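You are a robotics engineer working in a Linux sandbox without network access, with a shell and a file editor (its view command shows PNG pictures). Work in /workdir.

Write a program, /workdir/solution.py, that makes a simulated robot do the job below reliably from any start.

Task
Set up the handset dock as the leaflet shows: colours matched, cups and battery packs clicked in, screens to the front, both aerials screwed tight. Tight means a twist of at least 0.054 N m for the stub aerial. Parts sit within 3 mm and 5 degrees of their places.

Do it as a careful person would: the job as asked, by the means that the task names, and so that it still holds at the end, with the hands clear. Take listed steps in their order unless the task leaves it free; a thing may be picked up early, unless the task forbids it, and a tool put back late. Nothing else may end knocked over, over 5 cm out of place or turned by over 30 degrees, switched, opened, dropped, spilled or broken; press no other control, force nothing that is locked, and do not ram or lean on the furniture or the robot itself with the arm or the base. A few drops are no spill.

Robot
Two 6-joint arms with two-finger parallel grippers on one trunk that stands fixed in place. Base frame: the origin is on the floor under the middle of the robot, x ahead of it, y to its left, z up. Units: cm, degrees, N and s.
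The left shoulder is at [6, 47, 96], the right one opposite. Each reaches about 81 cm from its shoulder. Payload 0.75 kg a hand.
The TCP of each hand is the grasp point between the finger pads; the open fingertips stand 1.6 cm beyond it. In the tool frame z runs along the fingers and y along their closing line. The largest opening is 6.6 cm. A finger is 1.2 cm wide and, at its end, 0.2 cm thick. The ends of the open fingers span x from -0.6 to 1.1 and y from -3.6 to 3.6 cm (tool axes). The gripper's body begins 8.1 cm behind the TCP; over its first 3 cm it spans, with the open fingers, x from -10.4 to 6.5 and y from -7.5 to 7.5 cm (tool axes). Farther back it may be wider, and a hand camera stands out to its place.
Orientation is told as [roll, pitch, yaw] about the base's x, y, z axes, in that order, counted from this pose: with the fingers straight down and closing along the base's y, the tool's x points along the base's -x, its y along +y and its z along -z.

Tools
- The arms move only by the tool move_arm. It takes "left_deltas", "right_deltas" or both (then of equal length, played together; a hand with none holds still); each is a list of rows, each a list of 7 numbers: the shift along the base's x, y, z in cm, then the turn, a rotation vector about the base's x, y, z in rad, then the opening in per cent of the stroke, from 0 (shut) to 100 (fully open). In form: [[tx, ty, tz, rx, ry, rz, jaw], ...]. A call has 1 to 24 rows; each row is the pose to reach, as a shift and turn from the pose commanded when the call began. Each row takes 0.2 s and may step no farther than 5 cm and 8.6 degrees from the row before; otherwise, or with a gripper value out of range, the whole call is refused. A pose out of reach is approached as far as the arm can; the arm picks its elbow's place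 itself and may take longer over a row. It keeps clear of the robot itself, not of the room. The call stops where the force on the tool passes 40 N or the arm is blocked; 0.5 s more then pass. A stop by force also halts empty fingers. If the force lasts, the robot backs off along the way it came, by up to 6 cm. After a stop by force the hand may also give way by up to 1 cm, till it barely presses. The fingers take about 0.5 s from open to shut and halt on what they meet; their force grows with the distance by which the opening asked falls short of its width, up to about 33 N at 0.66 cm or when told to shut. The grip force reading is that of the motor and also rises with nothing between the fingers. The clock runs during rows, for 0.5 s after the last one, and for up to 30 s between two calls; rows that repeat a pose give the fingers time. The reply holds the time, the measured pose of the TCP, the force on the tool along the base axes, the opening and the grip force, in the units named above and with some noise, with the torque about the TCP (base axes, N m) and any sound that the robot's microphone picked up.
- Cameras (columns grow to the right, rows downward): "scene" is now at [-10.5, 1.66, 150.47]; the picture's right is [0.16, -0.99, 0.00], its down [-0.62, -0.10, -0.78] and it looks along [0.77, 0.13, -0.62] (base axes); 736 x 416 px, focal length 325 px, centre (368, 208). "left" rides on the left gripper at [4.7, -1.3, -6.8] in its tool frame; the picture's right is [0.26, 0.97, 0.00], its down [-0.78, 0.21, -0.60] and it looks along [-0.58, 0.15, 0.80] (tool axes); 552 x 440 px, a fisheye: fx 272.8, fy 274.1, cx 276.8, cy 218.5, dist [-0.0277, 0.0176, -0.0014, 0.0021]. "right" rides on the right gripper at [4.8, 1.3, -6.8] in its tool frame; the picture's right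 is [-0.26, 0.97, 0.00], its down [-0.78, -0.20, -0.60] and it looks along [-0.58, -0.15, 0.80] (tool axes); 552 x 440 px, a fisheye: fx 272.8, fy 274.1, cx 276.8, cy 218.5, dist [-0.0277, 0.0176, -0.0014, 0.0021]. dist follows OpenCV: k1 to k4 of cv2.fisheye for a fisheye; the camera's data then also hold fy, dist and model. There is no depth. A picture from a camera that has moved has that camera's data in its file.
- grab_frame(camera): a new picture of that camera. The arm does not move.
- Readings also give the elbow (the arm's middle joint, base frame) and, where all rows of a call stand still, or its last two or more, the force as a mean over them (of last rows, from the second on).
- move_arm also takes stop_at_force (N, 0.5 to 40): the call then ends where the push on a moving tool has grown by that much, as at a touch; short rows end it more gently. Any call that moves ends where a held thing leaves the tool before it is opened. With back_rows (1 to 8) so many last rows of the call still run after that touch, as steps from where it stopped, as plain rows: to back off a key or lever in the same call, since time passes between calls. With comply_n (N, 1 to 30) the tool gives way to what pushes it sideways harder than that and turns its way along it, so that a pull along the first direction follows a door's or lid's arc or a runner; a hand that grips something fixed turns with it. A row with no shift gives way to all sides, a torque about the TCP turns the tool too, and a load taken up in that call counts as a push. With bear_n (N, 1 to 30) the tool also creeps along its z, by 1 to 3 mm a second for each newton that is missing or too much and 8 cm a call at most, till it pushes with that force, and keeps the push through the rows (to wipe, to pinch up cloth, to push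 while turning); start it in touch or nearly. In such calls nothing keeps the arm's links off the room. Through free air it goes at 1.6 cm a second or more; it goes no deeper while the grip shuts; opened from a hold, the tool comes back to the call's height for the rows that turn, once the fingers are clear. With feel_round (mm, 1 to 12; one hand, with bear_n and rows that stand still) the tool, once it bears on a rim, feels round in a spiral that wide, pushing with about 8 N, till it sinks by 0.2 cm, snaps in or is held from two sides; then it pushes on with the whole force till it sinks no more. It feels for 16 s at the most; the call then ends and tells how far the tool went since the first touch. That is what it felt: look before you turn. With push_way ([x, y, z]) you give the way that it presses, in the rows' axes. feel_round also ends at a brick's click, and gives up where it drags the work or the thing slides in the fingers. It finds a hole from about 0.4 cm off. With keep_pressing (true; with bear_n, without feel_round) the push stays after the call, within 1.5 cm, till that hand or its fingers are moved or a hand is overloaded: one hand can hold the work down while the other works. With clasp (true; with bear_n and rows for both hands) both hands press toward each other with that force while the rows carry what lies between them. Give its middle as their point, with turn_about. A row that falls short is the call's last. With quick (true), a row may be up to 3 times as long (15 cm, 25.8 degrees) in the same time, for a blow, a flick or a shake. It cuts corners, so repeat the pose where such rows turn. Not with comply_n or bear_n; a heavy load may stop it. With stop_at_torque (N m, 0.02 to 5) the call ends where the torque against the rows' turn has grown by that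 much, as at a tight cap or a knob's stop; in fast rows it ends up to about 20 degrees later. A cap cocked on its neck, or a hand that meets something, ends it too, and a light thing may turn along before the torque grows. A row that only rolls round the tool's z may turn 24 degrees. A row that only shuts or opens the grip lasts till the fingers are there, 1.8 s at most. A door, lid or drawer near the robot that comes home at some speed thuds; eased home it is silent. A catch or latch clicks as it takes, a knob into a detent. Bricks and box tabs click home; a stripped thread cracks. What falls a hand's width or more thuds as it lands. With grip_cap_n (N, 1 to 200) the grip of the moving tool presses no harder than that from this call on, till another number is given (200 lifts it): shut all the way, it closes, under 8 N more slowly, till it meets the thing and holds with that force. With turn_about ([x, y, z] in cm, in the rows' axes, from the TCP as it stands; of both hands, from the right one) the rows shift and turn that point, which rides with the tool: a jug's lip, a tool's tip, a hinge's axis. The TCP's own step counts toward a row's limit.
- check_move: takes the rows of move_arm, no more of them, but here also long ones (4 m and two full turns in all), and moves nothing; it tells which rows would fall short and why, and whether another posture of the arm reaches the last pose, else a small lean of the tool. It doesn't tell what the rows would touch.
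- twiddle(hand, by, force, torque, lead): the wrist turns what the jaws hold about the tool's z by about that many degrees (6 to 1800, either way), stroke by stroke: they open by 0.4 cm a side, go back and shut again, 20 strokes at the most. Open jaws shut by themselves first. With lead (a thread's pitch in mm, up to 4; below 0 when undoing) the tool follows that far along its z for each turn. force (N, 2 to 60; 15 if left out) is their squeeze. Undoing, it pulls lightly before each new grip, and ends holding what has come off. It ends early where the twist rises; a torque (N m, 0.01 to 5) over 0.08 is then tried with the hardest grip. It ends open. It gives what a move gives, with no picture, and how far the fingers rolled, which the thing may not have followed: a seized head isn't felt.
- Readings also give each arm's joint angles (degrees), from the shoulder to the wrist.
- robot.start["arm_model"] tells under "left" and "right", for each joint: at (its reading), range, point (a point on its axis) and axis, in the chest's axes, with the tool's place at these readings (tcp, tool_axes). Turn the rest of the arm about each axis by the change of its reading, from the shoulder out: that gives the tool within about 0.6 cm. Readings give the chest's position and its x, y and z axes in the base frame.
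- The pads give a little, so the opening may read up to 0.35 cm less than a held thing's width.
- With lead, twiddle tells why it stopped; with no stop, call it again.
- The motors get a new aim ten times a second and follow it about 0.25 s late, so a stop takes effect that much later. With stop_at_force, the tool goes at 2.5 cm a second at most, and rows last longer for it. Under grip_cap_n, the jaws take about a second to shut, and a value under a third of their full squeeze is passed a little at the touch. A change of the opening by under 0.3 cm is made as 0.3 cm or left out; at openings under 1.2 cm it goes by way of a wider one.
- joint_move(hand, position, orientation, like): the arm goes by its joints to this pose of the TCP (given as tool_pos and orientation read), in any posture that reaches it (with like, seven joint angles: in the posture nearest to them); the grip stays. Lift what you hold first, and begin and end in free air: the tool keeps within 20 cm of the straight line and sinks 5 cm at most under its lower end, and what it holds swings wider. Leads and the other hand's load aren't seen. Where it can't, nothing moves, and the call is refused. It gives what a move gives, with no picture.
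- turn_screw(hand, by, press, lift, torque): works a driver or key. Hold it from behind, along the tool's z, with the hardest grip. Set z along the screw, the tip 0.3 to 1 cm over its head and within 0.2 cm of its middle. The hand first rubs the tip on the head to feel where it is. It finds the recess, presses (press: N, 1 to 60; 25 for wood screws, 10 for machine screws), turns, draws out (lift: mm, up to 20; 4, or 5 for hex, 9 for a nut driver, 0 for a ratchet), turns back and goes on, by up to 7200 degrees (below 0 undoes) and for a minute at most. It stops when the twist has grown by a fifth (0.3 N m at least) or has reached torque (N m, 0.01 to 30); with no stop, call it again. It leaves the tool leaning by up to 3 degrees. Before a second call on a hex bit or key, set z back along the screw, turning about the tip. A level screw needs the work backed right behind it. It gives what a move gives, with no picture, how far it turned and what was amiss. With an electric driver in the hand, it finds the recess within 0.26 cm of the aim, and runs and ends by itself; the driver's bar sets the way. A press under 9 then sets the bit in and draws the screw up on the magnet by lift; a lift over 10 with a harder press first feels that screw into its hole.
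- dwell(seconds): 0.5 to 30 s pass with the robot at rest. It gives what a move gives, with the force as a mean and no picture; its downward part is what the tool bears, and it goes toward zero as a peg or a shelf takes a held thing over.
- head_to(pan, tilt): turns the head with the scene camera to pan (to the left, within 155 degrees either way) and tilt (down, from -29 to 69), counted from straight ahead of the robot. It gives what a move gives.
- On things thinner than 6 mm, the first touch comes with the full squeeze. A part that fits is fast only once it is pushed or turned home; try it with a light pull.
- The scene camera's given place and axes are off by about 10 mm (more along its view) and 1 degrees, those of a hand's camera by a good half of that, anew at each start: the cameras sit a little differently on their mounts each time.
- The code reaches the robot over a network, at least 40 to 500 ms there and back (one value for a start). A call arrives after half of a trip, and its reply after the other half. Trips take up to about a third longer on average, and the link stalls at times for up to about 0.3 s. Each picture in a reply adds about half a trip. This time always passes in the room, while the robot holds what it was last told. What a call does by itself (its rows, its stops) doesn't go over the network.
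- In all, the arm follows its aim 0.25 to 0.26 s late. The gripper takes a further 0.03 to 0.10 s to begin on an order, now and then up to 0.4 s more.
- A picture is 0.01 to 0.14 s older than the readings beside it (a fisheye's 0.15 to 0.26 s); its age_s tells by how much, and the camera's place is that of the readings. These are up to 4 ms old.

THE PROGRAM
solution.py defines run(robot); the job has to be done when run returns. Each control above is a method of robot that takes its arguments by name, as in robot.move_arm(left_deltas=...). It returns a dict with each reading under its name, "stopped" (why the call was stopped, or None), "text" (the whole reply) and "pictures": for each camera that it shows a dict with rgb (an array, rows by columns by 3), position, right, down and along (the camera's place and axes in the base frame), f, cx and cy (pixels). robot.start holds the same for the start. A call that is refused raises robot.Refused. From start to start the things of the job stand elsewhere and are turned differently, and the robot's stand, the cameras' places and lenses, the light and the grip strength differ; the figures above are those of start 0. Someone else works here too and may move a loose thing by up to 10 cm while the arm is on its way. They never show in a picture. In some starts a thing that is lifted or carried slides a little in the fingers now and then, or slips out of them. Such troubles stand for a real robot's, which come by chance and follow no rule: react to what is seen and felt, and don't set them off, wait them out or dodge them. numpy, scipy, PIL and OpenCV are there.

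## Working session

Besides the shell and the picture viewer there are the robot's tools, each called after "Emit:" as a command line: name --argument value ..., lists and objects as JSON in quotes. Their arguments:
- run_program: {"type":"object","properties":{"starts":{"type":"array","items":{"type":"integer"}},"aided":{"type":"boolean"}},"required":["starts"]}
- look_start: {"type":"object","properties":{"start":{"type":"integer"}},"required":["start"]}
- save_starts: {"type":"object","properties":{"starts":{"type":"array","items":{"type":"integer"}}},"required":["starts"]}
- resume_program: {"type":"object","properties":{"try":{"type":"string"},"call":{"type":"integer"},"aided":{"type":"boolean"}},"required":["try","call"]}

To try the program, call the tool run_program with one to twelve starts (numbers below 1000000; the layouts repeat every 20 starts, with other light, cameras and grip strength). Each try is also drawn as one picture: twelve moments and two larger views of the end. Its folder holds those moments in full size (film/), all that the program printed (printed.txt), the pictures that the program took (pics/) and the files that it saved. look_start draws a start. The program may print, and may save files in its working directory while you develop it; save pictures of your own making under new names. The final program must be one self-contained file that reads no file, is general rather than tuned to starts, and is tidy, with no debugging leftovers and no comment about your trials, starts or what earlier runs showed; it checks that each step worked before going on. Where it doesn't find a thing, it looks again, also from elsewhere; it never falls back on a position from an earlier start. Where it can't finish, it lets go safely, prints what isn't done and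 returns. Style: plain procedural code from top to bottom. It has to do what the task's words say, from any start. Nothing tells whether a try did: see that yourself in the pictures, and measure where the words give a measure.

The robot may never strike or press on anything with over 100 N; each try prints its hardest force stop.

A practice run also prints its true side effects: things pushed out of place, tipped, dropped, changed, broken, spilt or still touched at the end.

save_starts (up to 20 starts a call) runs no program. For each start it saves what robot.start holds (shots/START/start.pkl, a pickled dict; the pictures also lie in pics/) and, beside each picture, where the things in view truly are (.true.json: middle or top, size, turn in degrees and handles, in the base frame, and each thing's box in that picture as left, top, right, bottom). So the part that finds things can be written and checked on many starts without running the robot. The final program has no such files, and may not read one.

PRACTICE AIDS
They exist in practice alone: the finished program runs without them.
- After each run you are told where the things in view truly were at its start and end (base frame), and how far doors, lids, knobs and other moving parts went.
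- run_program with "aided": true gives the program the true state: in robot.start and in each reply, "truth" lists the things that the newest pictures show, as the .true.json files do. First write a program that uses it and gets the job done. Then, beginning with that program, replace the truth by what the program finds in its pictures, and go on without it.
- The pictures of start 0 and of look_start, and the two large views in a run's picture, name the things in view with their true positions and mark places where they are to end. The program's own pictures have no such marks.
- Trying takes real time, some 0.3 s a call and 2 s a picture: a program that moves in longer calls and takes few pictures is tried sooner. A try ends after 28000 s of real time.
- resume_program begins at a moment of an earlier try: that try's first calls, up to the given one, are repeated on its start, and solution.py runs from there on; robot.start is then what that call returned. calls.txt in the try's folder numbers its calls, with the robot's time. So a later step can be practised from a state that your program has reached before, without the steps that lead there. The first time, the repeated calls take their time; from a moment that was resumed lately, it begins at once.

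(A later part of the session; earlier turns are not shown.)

View /workdir/pics/m.png

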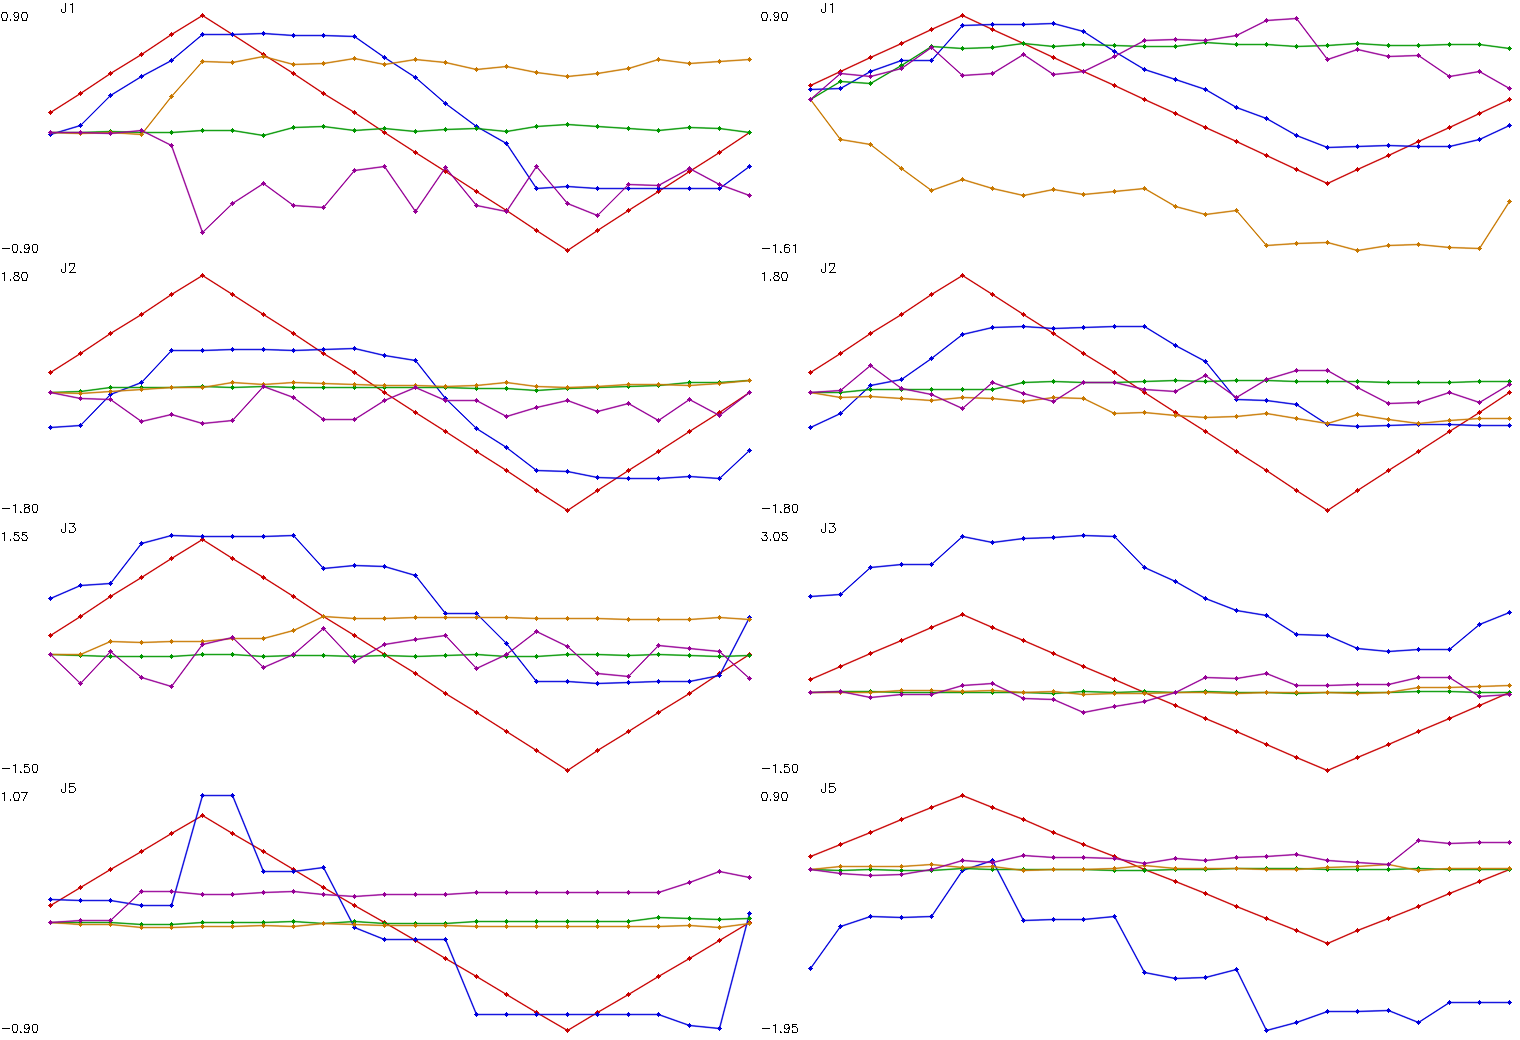

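```bash
cd /workdir && ls -la . dev runs && cat dev/base.py dev/arm0.py
```

```text
.:
total 44
drwxr-xr-x  7 agent agent 4096 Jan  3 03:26 .
drwxr-xr-x 22 root  root  4096 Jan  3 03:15 ..
drwxr-xr-x  2 agent agent 4096 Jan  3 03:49 dev
drwxr-xr-x  2 agent agent 4096 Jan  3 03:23 pics
drwxr-xr-x  9 agent agent 4096 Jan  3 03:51 runs
drwxr-xr-x 22 agent agent 4096 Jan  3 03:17 shots
-rw-r--r--  1 agent agent 4598 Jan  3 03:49 solution.py
drwxr-xr-x  3 agent agent 4096 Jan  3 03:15 start0
-rw-r--r--  1 agent agent  956 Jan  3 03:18 summ.py

dev:
total 64
drwxr-xr-x 2 agent agent 4096 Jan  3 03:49 .
drwxr-xr-x 7 agent agent 4096 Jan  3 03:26 ..
-rw-r--r-- 1 agent agent 1129 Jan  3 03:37 arm0.py
-rw-r--r-- 1 agent agent 1903 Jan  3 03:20 base.py
-rw-r--r-- 1 agent agent  371 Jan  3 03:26 crop.py
-rw-r--r-- 1 agent agent 1084 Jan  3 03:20 e1.py
-rw-r--r-- 1 agent agent 1385 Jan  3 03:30 e2.py
-rw-r--r-- 1 agent agent 2287 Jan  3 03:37 e3.py
-rw-r--r-- 1 agent agent 1566 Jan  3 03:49 e4.py
-rw-r--r-- 1 agent agent  826 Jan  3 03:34 kin.py
-rw-r--r-- 1 agent agent  904 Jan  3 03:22 mont.py
-rw-r--r-- 1 agent agent  740 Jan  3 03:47 plot.py
-rw-r--r-- 1 agent agent 3492 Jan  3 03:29 shapes0.py
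-rw-r--r-- 1 agent agent 1720 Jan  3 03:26 vis0.py
-rw-r--r-- 1 agent agent 7640 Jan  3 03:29 vis1.py

runs:
total 36
drwxr-xr-x 9 agent agent 4096 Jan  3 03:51 .
drwxr-xr-x 7 agent agent 4096 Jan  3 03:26 ..
drwxr-xr-x 3 agent agent 4096 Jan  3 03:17 002_start1
drwxr-xr-x 4 agent agent 4096 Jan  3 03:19 003_start2
drwxr-xr-x 4 agent agent 4096 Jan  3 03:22 004_start2
drwxr-xr-x 4 agent agent 4096 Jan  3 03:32 005_start4
drwxr-xr-x 4 agent agent 4096 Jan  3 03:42 006_start10
drwxr-xr-x 4 agent agent 4096 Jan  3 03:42 006_start30
drwxr-xr-x 4 agent agent 4096 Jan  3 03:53 007_start10
import numpy as np, pickle, cv2, time
from scipy.spatial.transform import Rotation as Rot
R0=np.diag([-1.,1,-1])
def ori(rpy): return Rot.from_euler('xyz',rpy,degrees=True).as_matrix()@R0
def rpy_of(R): return Rot.from_matrix(R@R0).as_euler('xyz',degrees=True)
class G: pass
g=G()
def init(robot):
    g.robot=robot; g.last=robot.start; g.jaw={'left':100,'right':100}; g.n=0; g.log=[]
def pose(h): return np.array(g.last[h+'_tool_pos']),ori(g.last[h+'_orientation'])
def note(r,h):
    g.last=r
    print('  t',r['t'],h,r[h+'_tool_pos'],r[h+'_orientation'],'F',r[h+'_contact_force'],'gap',r[h+'_finger_gap'],r[h+'_finger_force'],'stop',r['stopped'],[l for l in r['text'].split('\n') if not l.split(':')[0] in r or 'sound' in l])
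def rel(h,d,rv=(0,0,0),jaw=None,step=3,hold=1,**kw):
    if jaw is not None: g.jaw[h]=jaw
    d=np.array(d,float);rv=np.array(rv,float)
    n=int(max(np.ceil(np.linalg.norm(d)/step),np.ceil(np.linalg.norm(rv)/0.12),1))
    if n>23:
        rel(h,d/2,rv/2,step=step,hold=0,**kw); return rel(h,d/2,rv/2,step=step,hold=hold,**kw)
    rows=[[*(d*k/n),*(rv*k/n),g.jaw[h]] for k in range(1,n+1)]
    rows+= [rows[-1]]*min(hold,24-n)
    r=g.robot.move_arm(**{h+'_deltas':[list(map(float,x)) for x in rows]},**kw)
    note(r,h); return r
def go(h,p,rpy,jaw=None,**kw):
    R=ori(rpy) if np.size(rpy)==3 else rpy
    p0,R1=pose(h)
    print('go',h,np.round(p,2),np.round(rpy_of(R),1))
    return rel(h,np.array(p,float)-p0,Rot.from_matrix(R@R1.T).as_rotvec(),jaw,**kw)
def snap(cam,tag=''):
    r=g.robot.grab_frame(camera=cam)
    pic=r['pictures'][cam]
    rec=dict(cam=cam,tag=tag,pic=pic,truth=r.get('truth'),read={k:v for k,v in g.last.items() if k not in('pictures','truth','text')})
    pickle.dump(rec,open(f'snap{g.n:03d}.pkl','wb')); print('snap',g.n,cam,tag); g.n+=1
    return rec
def find(name,truth=None):
    return [t for t in (truth or g.truth) if t['name']==name]
SH={'left':np.array([6.,47,96]),'right':np.array([6.,-47,96])}
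SGN={'left':np.array([-1,1,1,-1,1,-1.]),'right':np.ones(6)}
LO=np.radians([-175,-104,2,-175,-105,-175]);HI=np.radians([175,70,178,175,126,175])
def T_of(R,p):
    T=np.eye(4);T[:3,:3]=R;T[:3,3]=p;return T
def rz(a): return np.array([[np.cos(a),-np.sin(a),0],[np.sin(a),np.cos(a),0],[0,0,1]])
def ry(a): return np.array([[np.cos(a),0,np.sin(a)],[0,1,0],[-np.sin(a),0,np.cos(a)]])
def fk(h,q):
    R=rz(q[0])@ry(q[1]);p=SH[h]+R@[5.955,0,30];R=R@ry(q[2]);p=p+R@[0,0,30]
    R=R@rz(q[3])@ry(q[4])@rz(q[5]);return T_of(R,p+R@[0,0,19.98])
def ik(h,T):
    w=T[:3,3]-19.98*T[:3,2]-SH[h];a=np.hypot(5.955,30);d=np.linalg.norm(w);c=(d*d-a*a-900)/(60*a)
    if abs(c)>1: return None
    b=np.arccos(c);k=np.arctan2(5.955,30);q1=np.arctan2(w[1],w[0])
    q2=np.arctan2(np.hypot(w[0],w[1]),w[2])-np.arctan2(30*np.sin(b),a+30*c)-k;q3=b+k
    R=(rz(q1)@ry(q2+q3)).T@T[:3,:3]
    return np.array([q1,q2,q3,np.arctan2(R[1,2],R[0,2]),np.arccos(np.clip(R[2,2],-1,1)),np.arctan2(R[2,1],-R[2,0])])
def qread(r,h): return np.radians(np.array(r[h+'_joint angles'])[[0,1,3,4,5,6]])*SGN[h]
```

```bash
cd /workdir && cat dev/vis0.py dev/vis1.py dev/shapes0.py
```

```text
import numpy as np, cv2, pickle
from scipy.spatial.transform import Rotation as Rot
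def T_of(R,p):
    T=np.eye(4);T[:3,:3]=R;T[:3,3]=p;return T
def inv(T):
    return T_of(T[:3,:3].T,-T[:3,:3].T@T[:3,3])
def app(T,P): return np.asarray(P)@T[:3,:3].T+T[:3,3]
def expT(x): return T_of(Rot.from_rotvec(x[3:6]).as_matrix(),x[:3])
def logT(T): return np.r_[T[:3,3],Rot.from_matrix(T[:3,:3]).as_rotvec()]
def camT(pic):
    R=np.stack([pic['right'],pic['down'],pic['along']],1);u,_,v=np.linalg.svd(R)
    return T_of(u@v,pic['position'])
def proj(pic,P):
    x,y,z=P[...,0],P[...,1],P[...,2]
    if 'dist' in pic:
        r=np.hypot(x,y)+1e-9;t=np.arctan2(r,z);k=pic['dist'];t2=t*t
        s=t*(1+t2*(k[0]+t2*(k[1]+t2*(k[2]+t2*k[3]))))/r
        return np.stack([pic['f']*s*x+pic['cx'],pic['fy']*s*y+pic['cy']],-1)
    return np.stack([pic['f']*x/z+pic['cx'],pic['f']*y/z+pic['cy']],-1)
def rays(pic,uv):
    uv=np.asarray(uv,float)
    a=(uv[...,0]-pic['cx'])/pic['f'];b=(uv[...,1]-pic['cy'])/pic.get('fy',pic['f'])
    if 'dist' in pic:
        d=np.hypot(a,b)+1e-9;t=d.copy();k=pic['dist']
        for _ in range(8):
            t2=t*t;t=d/(1+t2*(k[0]+t2*(k[1]+t2*(k[2]+t2*k[3]))))
        return np.stack([np.sin(t)*a/d,np.sin(t)*b/d,np.cos(t)],-1)
    v=np.stack([a,b,np.ones_like(a)],-1);return v/np.linalg.norm(v,axis=-1,keepdims=True)
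def load(run,n): return pickle.load(open(f'/workdir/runs/{run}/snap{n:03d}.pkl','rb'))
def ortho(pic,C,x0,x1,y0,y1,z,res=0.025):
    xs=np.arange(x1,x0,-res);ys=np.arange(y1,y0,-res)
    X,Y=np.meshgrid(xs,ys,indexing='ij');P=np.stack([X,Y,np.full_like(X,z)],-1)
    uv=proj(pic,app(inv(C),P)).astype(np.float32)
    return cv2.remap(pic['rgb'],uv[...,0],uv[...,1],cv2.INTER_CUBIC)
from vis0 import *
PAINT=dict(blue=(35,72,135),green=(32,105,55),yellow=(160,128,22),dock=(62,62,68),black=(30,29,30),orange=(190,90,30),
 brass=(130,95,25),wood=(150,120,84),table=(122,106,66),white=(185,180,175),hole=(14,14,15),finger=(30,28,27),bay=(44,42,42),red=(90,25,20),screen=(70,80,70))
def box(x0,x1,y0,y1,z0,z1,paint): return ('box',np.array([min(x0,x1),min(y0,y1),min(z0,z1)]),np.array([max(x0,x1),max(y0,y1),max(z0,z1)]),paint)
def rod(x,y,r,z0,z1,paint): return ('rod',np.array([x-r,y-r,z0]),np.array([x+r,y+r,z1]),paint)
def model(solids,step=0.2,like=None):
    P,D,Rr=[],[],[]
    for (kind,lo,hi,_),ref in zip(solids,like or solids):
        size=hi-lo;sz=ref[2]-ref[1]
        if kind=='box':
            for a in range(3):
                if sz[a]<0.15: continue
                n=int(sz[a]/step+0.63)+0;b,c=(a+1)%3,(a+2)%3
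                for u in ((lo[b],hi[b]) if sz[b]>0.03 else ((lo[b]+hi[b])/2,)):
                    for v in ((lo[c],hi[c]) if sz[c]>0.03 else ((lo[c]+hi[c])/2,)):
                        p=np.zeros((n,3));p[:,a]=lo[a]+size[a]*(np.arange(n)+.5)/n;p[:,b]=u;p[:,c]=v
                        P.append(p);D.append(np.tile(np.eye(3)[a],(n,1)));Rr.append(np.zeros(n))
        else:
            r=size[0]/2;m=(lo+hi)/2;a=np.arange(20)*np.pi/10
            for z in ((lo[2],hi[2]) if sz[2]>0.03 else (hi[2],)):
                P.append(np.c_[m[0]+r*np.cos(a),m[1]+r*np.sin(a),np.full(20,z)]);D.append(np.c_[-np.sin(a),np.cos(a),0*a]);Rr.append(0*a)
            if sz[2]>0.15:
                n=int(sz[2]/step+0.63)
                for s in (-1,1):
                    P.append(np.c_[np.full(n,m[0]),np.full(n,m[1]),lo[2]+size[2]*(np.arange(n)+.5)/n]);D.append(np.tile([0,0,1.],(n,1)));Rr.append(np.full(n,s*r))
    lo=np.array([s[1] for s in solids]);hi=np.array([s[2] for s in solids])
    return dict(lo=lo,hi=hi,rod=np.array([s[0]=='rod' for s in solids]),col=np.log(np.array([PAINT[s[3]] for s in solids])+10.),
        P=np.vstack(P),D=np.vstack(D),r=np.concatenate(Rr),min=lo.min(0),max=hi.max(0))
def cast_one(m,o,d):
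    "o (3,), d (n,3) in the model's frame -> depth, solid index, normal"
    n=len(d);T=np.full(n,np.inf);K=np.zeros(n,int);N=np.zeros((n,3))
    iv=1/np.where(np.abs(d)<1e-9,1e-9,d)
    a=(m['min']-o)*iv;b=(m['max']-o)*iv
    sel=np.flatnonzero((np.minimum(a,b).max(1)<=np.maximum(a,b).min(1))&(np.maximum(a,b).min(1)>0))
    if not len(sel): return T,K,N
    d=d[sel];iv=iv[sel]
    a=(m['lo']-o)[None]*iv[:,None];b=(m['hi']-o)[None]*iv[:,None]
    near=np.minimum(a,b);far=np.maximum(a,b)
    if m['rod'].any():
        k=m['rod'];c=o[:2]-(m['lo'][k,:2]+m['hi'][k,:2])/2;r=(m['hi'][k,0]-m['lo'][k,0])/2
        A=(d[:,:2]**2).sum(1)[:,None]+1e-12;B=d[:,:2]@c.T;q=B*B-A*((c*c).sum(1)-r*r);s=np.sqrt(np.maximum(q,0))
        t0=np.where(q>0,(-B-s)/A,np.inf);t1=(-B+s)/A
        near[:,k,0]=near[:,k,1]=t0;far[:,k,0]=far[:,k,1]=t1
    t=near.max(2);t=np.where((t<=far.min(2))&(t>0),t,np.inf)
    k=t.argmin(1);i=np.arange(len(sel));tt=t[i,k];ax=near[i,k].argmax(1)
    nn=np.zeros((len(sel),3));nn[i,ax]=-np.sign(d[i,ax])
    side=m['rod'][k]&(ax<2)&np.isfinite(tt)
    if side.any():
        v=(o+d[side]*tt[side,None]-(m['lo'][k[side]]+m['hi'][k[side]])/2)*[1,1,0];nn[side]=v/np.linalg.norm(v,axis=1,keepdims=True)
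    T[sel]=tt;K[sel]=k;N[sel]=nn
    return T,K,N
def cast(scene,o,d):
    n=len(d);T=np.full(n,np.inf);col=np.tile(np.log([130.,130,130]),(n,1));N=np.zeros((n,3));who=np.full(n,-1)
    for j,(m,W) in enumerate(scene):
        t,k,nn=cast_one(m,(o-W[:3,3])@W[:3,:3],d@W[:3,:3]);b=t<T
        T[b]=t[b];col[b]=m['col'][k[b]];N[b]=nn[b]@W[:3,:3].T;who[b]=j
    return T,col,N,who
def shade(N): return np.log(0.62+0.38*np.maximum(N[:,2],-0.4))[:,None]
def render(pic,C,scene,sc=1):
    h,w=pic['rgb'].shape[:2];u,v=np.meshgrid((np.arange(w*sc)+.5)/sc-.5,(np.arange(h*sc)+.5)/sc-.5)
    d=rays(pic,np.stack([u,v],-1)).reshape(-1,3)@C[:3,:3].T;out=[]
    for i in range(0,len(d),20000):
        t,col,N,who=cast(scene,C[:3,3],d[i:i+20000]);out.append(np.exp(col+shade(N)+0.1*N[:,:1])-10)
    return np.clip(np.vstack(out),0,255).reshape(h*sc,w*sc,3).astype(np.uint8)
def unit(v): return v/(np.linalg.norm(v,axis=-1,keepdims=True)+1e-12)
def points(m,W,eye,idx=slice(None)):
    P=app(W,m['P'][idx]);D=m['D'][idx]@W[:3,:3].T
    return P+m['r'][idx,None]*unit(np.cross(D,P-eye)),D
def prep(pic):
    if 'log' not in pic: pic['log']=cv2.GaussianBlur(np.log(pic['rgb'].astype(np.float32)+10),(0,0),0.6)
    return pic['log']
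def visible_edges(pic,C,scene,j,mask=None,eps=0.035):
    m,W=scene[j];eye=C[:3,3];Ci=inv(C)
    P,D=points(m,W,eye);Pc=app(Ci,P);uv=proj(pic,Pc);h,w=pic['rgb'].shape[:2]
    ok=(Pc[:,2]>0.3)&(uv[:,0]>4)&(uv[:,0]<w-5)&(uv[:,1]>4)&(uv[:,1]<h-5)
    if 'dist' in pic: ok&=np.hypot(uv[:,0]-pic['cx'],uv[:,1]-pic['cy'])<278
    idx=np.flatnonzero(ok)
    if mask is not None: idx=idx[~mask[uv[idx,1].round().astype(int),uv[idx,0].round().astype(int)]]
    P,D,uv=P[idx],D[idx],uv[idx];V=P-eye;dist=np.linalg.norm(V,axis=1);S=np.cross(D,unit(V));sn=np.linalg.norm(S,axis=1);S=unit(S)
    e=np.maximum(eps,dist*0.0025)[:,None]
    t,col,N,who=cast(scene,eye,unit(np.vstack([V+e*S,V-e*S])));n=len(idx)
    t1,t2=t[:n],t[n:]
    tol=0.12+5*e[:,0]
    near=np.minimum(t1,t2);seen=(near>dist-tol)&((near<dist+tol)|(m['r'][idx]!=0))&(sn>0.3)
    seen&=(who[:n]==j)|(who[n:]==j)
    dc=col[:n]-col[n:];ds=(shade(N[:n])-shade(N[n:]));dn=np.linalg.norm(N[:n]-N[n:],axis=1)
    with np.errstate(invalid='ignore'): jump=~(np.abs(t1-t2)<0.5)
    real=(np.abs(dc).max(1)>0.05)|(dn>0.7)|(jump&(np.abs(ds[:,0])>0.1))
    k=seen&real
    nrm=unit(proj(pic,app(Ci,P+0.01*S))-uv);tan=unit(proj(pic,app(Ci,P+0.01*D))-uv)
    perp=np.c_[-tan[:,1],tan[:,0]];perp*=np.sign((perp*nrm).sum(1))[:,None]
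    return dict(idx=idx[k],uv=uv[k],n=perp[k],dc=dc[k],ds=ds[k,0],dist=dist[k])
def profiles(pic,E,L,step=0.5):
    img=prep(pic);s=np.arange(-L-1,L+1.01,step);t=np.c_[-E['n'][:,1],E['n'][:,0]];acc=0
    for a in (-1.5,0,1.5):
        q=(E['uv'][:,None]+s[None,:,None]*E['n'][:,None]+a*t[:,None]).astype(np.float32)
        acc=acc+cv2.remap(img,q[...,0],q[...,1],cv2.INTER_LINEAR,borderMode=cv2.BORDER_REPLICATE)/3
    k=int(round(2/step));g=acc[:,k:]-acc[:,:-k];s=s[k//2:len(s)-k//2]
    lum=E['dc'].mean(1);ch=E['dc']-lum[:,None];lum=lum+E['ds'];cn=np.linalg.norm(ch,axis=1)
    gl=g.mean(2);gc=((g-gl[...,None])*ch[:,None]).sum(2)
    wl=np.where(np.abs(lum)>0.25,lum,0)*np.where(cn>0.3,0.3,1.0)
    den=0.7*(cn**2+wl*lum)
    r=(gc+wl[:,None]*gl)/np.maximum(den,1e-3)[:,None]
    plain=(cn<0.15)&(np.abs(lum)<=0.25)
    r[plain]=np.abs(gl[plain])/0.25
    w=np.where(plain,0.3,np.where(cn>0.3,1.0,np.clip(np.abs(lum),0.3,1)))
    return s,np.maximum(r,0),w
def pull(s,r,off,sig):
    "offset of the likeliest edge near the expected offset, and how much to trust it"
    pk=np.zeros_like(r,bool);pk[:,1:-1]=(r[:,1:-1]>=r[:,:-2])&(r[:,1:-1]>r[:,2:])
    sc=np.where(pk,np.minimum(r,1)**1.5*np.exp(-0.5*((s[None]-off[:,None])/sig)**2),0)
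    k=np.clip(sc.argmax(1),1,len(s)-2);i=np.arange(len(r));a,b,c=r[i,k-1],r[i,k],r[i,k+1]
    fine=np.clip(0.5*(a-c)/np.minimum(a-2*b+c,-1e-6),-1,1)
    best=sc[i,k]
    return s[k]+fine*(s[1]-s[0]),best*best/(sc.sum(1)+0.05)
def draw(pic,Es,sc=2,turn=True):
    im=cv2.resize((255*(pic['rgb']/255.)**0.7).astype(np.uint8),None,fx=sc,fy=sc,interpolation=cv2.INTER_CUBIC)
    for E in Es:
        for p in E['uv']:
            x,y=np.round((p+.5)*sc-.5).astype(int)
            if 0<=y<im.shape[0]-1 and 0<=x<im.shape[1]-1: im[y:y+(sc>2)+1,x:x+(sc>2)+1]=(255,0,255)
    return im[::-1,::-1].copy() if turn and 'dist' in pic else im
from vis1 import *
PAR=dict(dh=2.8,py=1.0,px=0.0,pw=3.16,pd=1.96,pz=0.8,pitch=10.,lx0=-5.05,lx1=-2.45,ly0=-4.0,ly1=3.2,hx=-3.6,hy=-5.0,hr=0.45,sx=4.5,sy=15.,sr=0.28,nr=0.62,nh=0.35,sh=1.2,cw=0.17,cl=0.3,cp=0.8,
 bz0=4.3,bz1=10.3,bw=1.85,bd=0.9,bs=0.15,bsd=0.35,oz0=10.7,oz1=11.3,ow=0.8,dm=0.1,
 kh=0.95,kw=1.75,kl=2.9,ko0=2.45,ko1=3.2,kow=0.8,
 cf=0.5,ct=0.4,cs=0.22,ch=3.7,cfh=3.0,cbh=4.2,
 ar=0.62,acr=0.78,ach=1.4,tr=0.35,thr=0.55,th0=7.9,rx=-10.3,rw=1.2,rl=7.5,rh=2.2,ry=-30.4)
def dock(p):
    h=p['dh'];S=[box(-6,p['px']-p['pd'],-16.5,16.5,0,h,'dock'),box(p['px']+p['pd'],6,-16.5,16.5,0,h,'dock')]
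    ys=[-16.5]+[p['py']+k*p['pitch']+s*p['pw'] for k in(-1,0,1) for s in(-1,1)]+[16.5]
    for i in range(7): S.append(box(p['px']-p['pd'],p['px']+p['pd'],ys[i],ys[i+1],0,h-p['pz']*(i%2),'dock'))
    for k,c in zip((1,0,-1),('blue','green','yellow')):
        y=p['py']+k*p['pitch']
        S+=[box(p['lx0'],p['lx1'],y+p['ly0'],y+p['ly1'],h,h+.01,c),rod(p['hx'],y+p['hy'],p['hr'],h,h+.01,'hole')]
        for q in(-1,0,1): S.append(box(p['px']-p['cl'],p['px']+p['cl'],y+q*p['cp']-p['cw'],y+q*p['cp']+p['cw'],h-p['pz'],h-p['pz']+.02,'brass'))
    for s in(-1,1): S+=[rod(p['sx'],s*p['sy'],p['nr'],h,h+p['nh'],'brass'),rod(p['sx'],s*p['sy'],p['sr'],h,h+p['sh'],'brass')]
    return S
def handset(p,c):
    f=1.3-p['bd'];S=[box(-1.3,f,-2.6,2.6,0,13,c)]
    for x0,x1,e in((f,1.3-p['bsd'],p['bs']),(1.3-p['bsd'],1.3,0)):
        S+=[box(x0,x1,-2.6,2.6,0,p['bz0']+e,c),box(x0,x1,-2.6,2.6,p['bz1']-e,13,c)]+[box(x0,x1,s*2.6,s*(p['bw']-e),p['bz0']+e,p['bz1']-e,c) for s in(-1,1)]
    e=p['bs']+p['dm']
    S+=[box(f,f+.02,-p['bw']+e,p['bw']-e,p['bz0']+e,p['bz1']-e,'bay'),box(1.3,1.31,-p['ow'],p['ow'],p['oz0'],p['oz1'],'orange')]
    return S
def pack(p):
    return [box(0,p['kh'],-p['kw'],p['kw'],-p['kl'],p['kl'],'black'),box(p['kh'],1.8,-2.1,2.1,-3.3,3.3,'black'),box(1.8,1.81,-p['kow'],p['kow'],p['ko0'],p['ko1'],'orange')]
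def cup(p,c):
    t=p['ct'];S=[box(-1.9,1.9,-3.1,3.1,0,p['cf'],c),box(-1.9,-1.9+t,-3.1+t,3.1-t,p['cf'],p['cfh'],c),box(1.9-t,1.9,-3.1+t,3.1-t,p['cf'],p['ch'],c),box(1.9-p['cs'],1.9,-3.1+t,3.1-t,p['ch'],p['cbh'],c)]
    for s in(-1,1): S+=[box(-1.9,1.9,s*3.1,s*(3.1-t),p['cf'],p['ch'],c),box(-1.9,1.9,s*3.1,s*(3.1-p['cs']),p['ch'],4.2,c)]
    return S
def aerial(p): return [rod(0,0,p['acr'],0,p['ach'],'black'),rod(0,0,p['ar'],p['ach'],9.1,'black')]
def stylus(p,c): return [rod(0,0,p['tr'],0,p['th0'],c),rod(0,0,p['thr'],p['th0'],9.9,c)]
def board(p): return [box(-18.5,11.5,-43,43,-.6,0,'wood'),box(p['rx']-p['rw'],p['rx']+p['rw'],p['ry']-p['rl'],p['ry']+p['rl'],0,p['rh'],'wood')]
def table(p): return [box(-22,50,-65,65,-3,-.6,'table')]
def Rz(d): return Rot.from_euler('z',d,degrees=True).as_matrix()
LIE=np.array([[0,0,1.],[0,-1,0],[1,0,0]])  # model x (back) up, model z along +x
def scene_of(p,truth):
    S=[]
    for t in truth:
        c=np.array(t['centre']);R=Rz(t['yaw']+90);nm=t['name'];k=nm.split()
        if nm=='charging dock':
            W=T_of(R,[c[0],c[1],75.6]);S+=[(nm,dock(p),W),('board',board(p),W),('table',table(p),W)]
        elif k[1]=='handset': S.append((nm,handset(p,k[0]),T_of(R@LIE,c-R@LIE@[0,0,6.5])))
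        elif k[1]=='pack': S.append((nm,pack(p),T_of(R@LIE,[c[0],c[1],75.6])))
        elif k[1]=='cup': S.append((nm,cup(p,k[0]),T_of(R,[c[0],c[1],75.6])))
        elif k[1]=='aerial': S.append((nm,aerial(p),T_of(R,[c[0],c[1],75.6])))
        elif k[1]=='stylus': S.append((nm,stylus(p,k[0]),T_of(R,c-[0,0,5])))
    return S
```

```bash
cd /workdir && cat /tmp/f2.py /tmp/cal.py dev/e3.py; cat dev/mont.py dev/plot.py dev/crop.py
```

```text
import sys;sys.path.insert(0,'/workdir/dev')
from vis1 import *; from mont import mont,bright
M0={'left':T_of(Rot.from_rotvec([-0.5441,-0.4184,1.2642]).as_matrix(),[4.664,-1.248,-6.832]),'right':T_of(Rot.from_rotvec([-0.4484,-0.5823,1.7593]).as_matrix(),[4.666,1.298,-6.798])}
P=dict(xc=.25,w0=.55,w1=1.9,zt=1.6,a=0.,b=0.,t0=.2,w2=1.7,t2=1.3,za=-.4,wi=1.15,wj=1.05,zi=-5.45,yh=0.1,zh=-5.95,hs=1.0,xh=.25)
def wire(p,gap):
    xc=p['xc'];yp=lambda z:p['a']+p['b']*(1.6-z)
    V=lambda x,z,t=0:np.array([xc+x,yp(z)+t,z])
    segs=[(V(-p['w0'],p['zt']),V(-p['w1'],-5),24,1,1),(V(-p['w0'],p['zt']),V(p['w0'],p['zt']),8,-1,1),(V(p['w0'],p['zt'],p['t0']),V(p['w2'],-3,p['t2']),24,-1,1),
      (V(0,p['za']),V(-p['wi'],-5.3),16,0,0),(V(0,p['za']),V(p['wj'],-4.3),16,0,0),(V(-.9,p['zi']),V(1,p['zi']),8,0,0)]
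    Pt,D,pol,sil=[],[],[],[]
    for s in(1,-1):
        for a,b,n,po,si in segs:
            t=(np.arange(n)+1)/(n+1);q=a+(b-a)*t[:,None]+[0,gap/2,0];Pt.append(q*[1,s,1]);D.append(np.tile(unit(b-a)*[1,s,1],(n,1)));pol+=[po*s]*n;sil+=[si]*n
        for k in(-1,0,1):
            a=np.arange(8)*np.pi/4;Pt.append(np.c_[p['xh']+k*p['hs']+.09*np.cos(a),np.full(8,s*(gap/2+p['yh'])),p['zh']+.09*np.sin(a)]);D.append(np.c_[-np.sin(a),0*a,np.cos(a)]);pol+=[-s]*8;sil+=[-1]*8
    return np.vstack(Pt),np.vstack(D),np.array(pol),np.array(sil)
def meas(pic,M,p,gap,L,only):
    Pt,D,pol,sil=wire(p,gap);Mi=inv(M);uv=proj(pic,app(Mi,Pt));t=unit(proj(pic,app(Mi,Pt+.01*D))-uv);n=np.c_[-t[:,1],t[:,0]]
    E=dict(uv=uv,n=n,dc=np.outer(SG*pol,[1,1,1])*np.where(sil==1,1.,.4)[:,None],ds=0.*pol)
    s,R,w=profiles(pic,E,L);w=np.where(sil==1,1,.5)*(uv[:,1]<434)*(uv[:,0]>4)*(uv[:,0]<547)*(sil>=only)
    return E,s,R,w
SG=1
sets=[]
for h in M0:
    sets.append((h,[(load('005_start4',n)['pic'],load('005_start4',n)['read'][h+'_finger_gap']) for n in range(6) if load('005_start4',n)['cam']==h]))
    sets.append((h,[(load('004_start2',n)['pic'],6.59) for n in ((0,2,11) if h=='left' else (24,27,22))]))
    for s in range(20): sets.append((h,[(pickle.load(open(f'/workdir/shots/{s}/start.pkl','rb'))['pictures'][h],6.6)]))
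pic=sets[0][1][0][0]
for SG in(1,-1):
    E,s,R,w=meas(pic,M0['left'],P,6.6,30,1);print(SG,[(np.minimum(R,1).max(1)*w)[a:b].mean().round(2) for a,b in((0,24),(24,32),(32,56),(120,144),(144,152),(152,176))])
SG=int(sys.argv[1])
X=np.zeros((len(sets),6));keys=list(P);K=len(keys);p=dict(P)
pri=np.diag(1/np.array([.5,.5,.5,.012,.012,.012])**2)
for L,sig,only,shape in [(60,40,1,0)]*2+[(40,20,1,0)]*2+[(20,10,1,0)]*2+[(12,5,1,1)]*3+[(12,6,0,1)]*4+[(12,6,-1,1)]*4+[(8,3,-1,1)]*4+[(5,1.5,-1,1)]*4:
    N=K+6*len(sets);H=np.zeros((N,N));b=np.zeros(N);qq=[];per=[]
    for i,(h,pics) in enumerate(sets):
        sl=slice(K+6*i,K+6*i+6);H[sl,sl]+=pri;b[sl]-=pri@X[i]
        for pic,gap in pics:
            M=M0[h]@expT(X[i]);E,s,R,w=meas(pic,M,p,gap,L,only)
            f=lambda p,x:((proj(pic,app(inv(M0[h]@expT(x)),wire(p,gap)[0]))-E['uv'])*E['n']).sum(1)
            J=np.zeros((len(w),N))
            if shape:
                for k,kk in enumerate(keys): J[:,k]=f({**p,kk:p[kk]+1e-4},X[i])/1e-4
            for k in range(6): J[:,K+6*i+k]=f(p,X[i]+np.eye(6)[k]*1e-5)/1e-5
            t,c=pull(s,R,0*w,sig);W=w*c;qq.append([W.sum(),w.sum(),(W*t*t).sum()]);W=W/(sig*.7)**2
            H+=J.T@(J*W[:,None]);b+=J.T@(W*t)
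    x=np.linalg.solve(H+np.diag(np.r_[np.full(K,30.),np.zeros(N-K)]),b)
    for k,v in zip(keys,x):p[k]+=v
    X+=x[K:].reshape(-1,6);q=np.sum(qq,0)
print(q[0]/q[1],np.sqrt(q[2]/q[0]),{k:round(float(v),3) for k,v in p.items()});qq=np.array(qq);print((qq[:,0]/qq[:,1]).round(2))
print('mean',X.mean(0).round(3),'std',X.std(0).round(3),'max',np.abs(X).max(0).round(3));print(X[[0,4+2,1,2+2,22,22+6,23,22+4]].round(3))
ims=[]
for i,k in((0,0),(0,2),(1,2),(22,1),(23,0),(30,0)):
    h,pics=sets[i];pic,gap=pics[k];E=meas(pic,M0[h]@expT(X[i]),p,gap,3,0)[0];im=draw(pic,[E],3)[:1000];ims.append(cv2.resize(im,None,fx=.5,fy=.5,interpolation=cv2.INTER_AREA))
mont(ims,2)
import sys;sys.path.insert(0,'/workdir/dev')
from shapes0 import *; from mont import mont,bright
import json
p=pickle.load(open('/tmp/cams2.pkl','rb'))[2]
truth=json.load(open('/workdir/shots/10/pics/000_scene.true.json'))['things']
for c in('left','right'):
    for t in json.load(open(f'/workdir/shots/10/pics/000_{c}.true.json'))['things']:
        if not any(t['centre']==u['centre'] for u in truth): truth.append(t)
truth=[t for t in truth if t['name'].split()[-1] in('dock','handset','pack','cup','aerial','stylus')]
S=[(model(s),W) for _,s,W in scene_of(p,truth)];names=[n for n,_,_ in scene_of(p,truth)]
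res={}
for run in('006_start10','006_start30'):
  recs={n:load(run,n) for n in range(54)};masks={}
  for cam in('left','right'):
    st=np.stack([r['pic']['rgb'].mean(2) for r in recs.values() if r['cam']==cam]);q=np.percentile(st,90,axis=0)
    m=(q<0.55*np.percentile(q,75)).astype(np.uint8);masks[cam]=cv2.dilate(cv2.morphologyEx(m,cv2.MORPH_OPEN,np.ones((3,3))),np.ones((7,7)))>0
  for n,r in recs.items():
    pic=r['pic'];C=camT(pic)
    for L,sig in((36,24),(30,16),(24,12),(20,8),(12,5),(8,3),(5,1.5),(4,1)):
        Es=[(j,visible_edges(pic,C,S,j,masks[r['cam']])) for j in range(len(S)) if names[j] not in('table',) and 'stylus' not in names[j]]
        Es=[(j,E) for j,E in Es if len(E['idx'])]
        E={k:np.concatenate([e[k] for _,e in Es]) for k in Es[0][1]}
        P=np.vstack([points(S[j][0],S[j][1],C[:3,3],e['idx'])[0] for j,e in Es])
        s,R,w=profiles(pic,E,L)
        for it in range(3):
            f=lambda x:((proj(pic,app(inv(C@expT(x)),P))-E['uv'])*E['n']).sum(1)
            off=f(np.zeros(6));J=np.stack([(f(np.eye(6)[k]*1e-4)-off)/1e-4 for k in range(6)],1)
            t,c=pull(s,R,off,sig);W=w*c
            x=np.linalg.solve(J.T@(J*W[:,None])+np.diag([1,1,1,400,400,400])*sig**2,J.T@(W*(t-off)));C=C@expT(x)
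    res[run,n]=dict(C=C,q=(w*c).sum()/w.sum(),H=J.T@(J*W[:,None]),cam=r['cam'],read=r['read'],C0=camT(pic),tag=r['tag'])
pickle.dump(res,open('/tmp/cal.pkl','wb'));print(np.round([v['q'] for v in res.values()],2))
def run(robot):
    init(robot);rng=np.random.default_rng(1);log=[]
    cmd={h:T_of(R0,robot.start[h+'_tool_pos']) for h in SH}
    def jmove(h,q,tag,hold=1):
        q0=ik(h,cmd[h]);T0=cmd[h]
        for n in range(1,200):
            Ts=[T0]+[fk(h,q0+(q-q0)*k/n) for k in range(1,n+1)]
            if all(np.linalg.norm(a[:3,3]-b[:3,3])<3 and Rot.from_matrix(a[:3,:3]@b[:3,:3].T).magnitude()<.13 for a,b in zip(Ts,Ts[1:])):break
        Ts=Ts[1:]+[Ts[-1]]*hold
        for i in range(0,len(Ts),24):
            T0=cmd[h];rows=[[*map(float,T[:3,3]-T0[:3,3]),*map(float,Rot.from_matrix(T[:3,:3]@T0[:3,:3].T).as_rotvec()),100] for T in Ts[i:i+24]]
            r=robot.move_arm(**{h+'_deltas':rows});cmd[h]=Ts[i:i+24][-1];g.last=r
            odd=[(k,v) for k,v in r.items() if ' hand ' in k]
            if odd or r['stopped']: print('ODD',odd,r['stopped'])
        log.append(dict(h=h,q=q,tag=tag,r={k:v for k,v in r.items() if k not in('pictures','truth')}))
    home={'left':T_of(R0,[30,40,105]),'right':T_of(R0,[30,-40,105])}
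    for h in SH: jmove(h,ik(h,home[h]),'home')
    for h,s in(('left',1),('right',-1)):
        for p,o in(([40,20*s,96],[0,0,0]),([56,2*s,96],[0,-50,0])):
            q=ik(h,T_of(ori(o),p));jmove(h,q,'go',2)
            d=np.zeros(6)
            for i in range(22):
                d=0.6*d+rng.normal(0,1,6)*np.radians([.4,.4,.5,1.2,1.2,1.2])*rng.choice([.3,1]);jmove(h,q+d,'small',int(rng.choice([0,2])))
            r=robot.dwell(seconds=5);log.append(dict(h=h,q=q+d,tag='dwell',r={k:v for k,v in r.items() if k not in('pictures','truth')}))
        k=0
        while k<22:
            tgt=np.array([46.5+rng.uniform(-8,2),6+rng.uniform(-12,16),78]);az=rng.uniform(-1.4,1.4);el=rng.uniform(0,.9)
            Rt=rz(az)@ry(-el)@rz(rng.uniform(-1,1)+(np.pi if k%3==0 else 0))@R0
            p=tgt-Rt@np.array([-.2,0,1])*rng.uniform(14,20)
            q=ik(h,T_of(Rt,p))
            if q is None or p[2]<92 or p[0]<24 or (q<LO+.1).any() or (q>HI-.1).any() or q[4]<.3 or q[2]<.4 or q[4]>2.0: continue
            jmove(h,q,'go',2);snap(h,'cal');k+=1
            if k%4==0:
                e=rng.choice([-1,1],6)*np.radians(3);jmove(h,q+e,'back');jmove(h,q,'go',2);snap(h,'again')
        jmove(h,ik(h,home[h]),'home')
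    pickle.dump(log,open('log.pkl','wb'))
import sys,pickle,numpy as np,cv2
def load(run,n): return pickle.load(open(f'/workdir/runs/{run}/snap{n:03d}.pkl','rb'))
def mont(ims,cols,out='/workdir/pics/m.png'):
    h=max(i.shape[0] for i in ims);w=max(i.shape[1] for i in ims)
    rows=(len(ims)+cols-1)//cols
    W=np.zeros((rows*h,cols*w,3),np.uint8)
    for k,i in enumerate(ims): W[k//cols*h:k//cols*h+i.shape[0],k%cols*w:k%cols*w+i.shape[1]]=i
    cv2.imwrite(out,W[...,::-1])
def bright(im,gam=0.7): return (255*(im/255.)**gam).astype(np.uint8)
if __name__=='__main__':
    run=sys.argv[1];sc=float(sys.argv[2]);cols=int(sys.argv[3]);ims=[]
    for n in sys.argv[4:]:
        r=load(run,int(n));im=r['pic']['rgb']
        if r['cam']!='scene': im=im[::-1,::-1]
        im=cv2.resize(bright(im),None,fx=sc,fy=sc,interpolation=cv2.INTER_CUBIC)
        cv2.putText(im,n+' '+r['tag'],(5,20),0,0.6,(255,255,0),2);ims.append(im)
    mont(ims,cols)
import numpy as np,cv2
COL=[(200,0,0),(0,0,220),(0,150,0),(200,120,0),(150,0,150),(0,0,0)]
def plot(series,w=760,h=190,title='',xs=None,dots=False):
    im=np.full((h,w,3),255,np.uint8);lo=min(np.min(s) for s in series);hi=max(np.max(s) for s in series)+1e-9
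    for i,s in enumerate(series):
        x=np.arange(len(s)) if xs is None else np.array(xs);P=np.c_[50+(x-x.min())/(np.ptp(x)+1e-9)*(w-60),h-10-(np.array(s)-lo)/(hi-lo)*(h-25)].astype(int)
        if not dots: cv2.polylines(im,[P],False,COL[i%6],1,cv2.LINE_AA)
        for p in P: cv2.circle(im,tuple(map(int,p)),2,COL[i%6],-1)
    cv2.putText(im,'%.2f'%hi,(0,20),0,.4,(0,0,0));cv2.putText(im,'%.2f'%lo,(0,h-8),0,.4,(0,0,0));cv2.putText(im,title,(60,12),0,.45,(0,0,0));return im
import sys;sys.path.insert(0,'/workdir/dev')
from mont import *
# usage: run n x0 y0 w h scale ...  (coordinates in the 180-degree turned picture, px)
def crop(run,n,x0,y0,w,h,sc,gam=0.7):
    r=load(run,n);im=r['pic']['rgb']
    if r['cam']!='scene': im=im[::-1,::-1]
    return cv2.resize(bright(im,gam)[y0:y0+h,x0:x0+w],None,fx=sc,fy=sc,interpolation=cv2.INTER_CUBIC)
```

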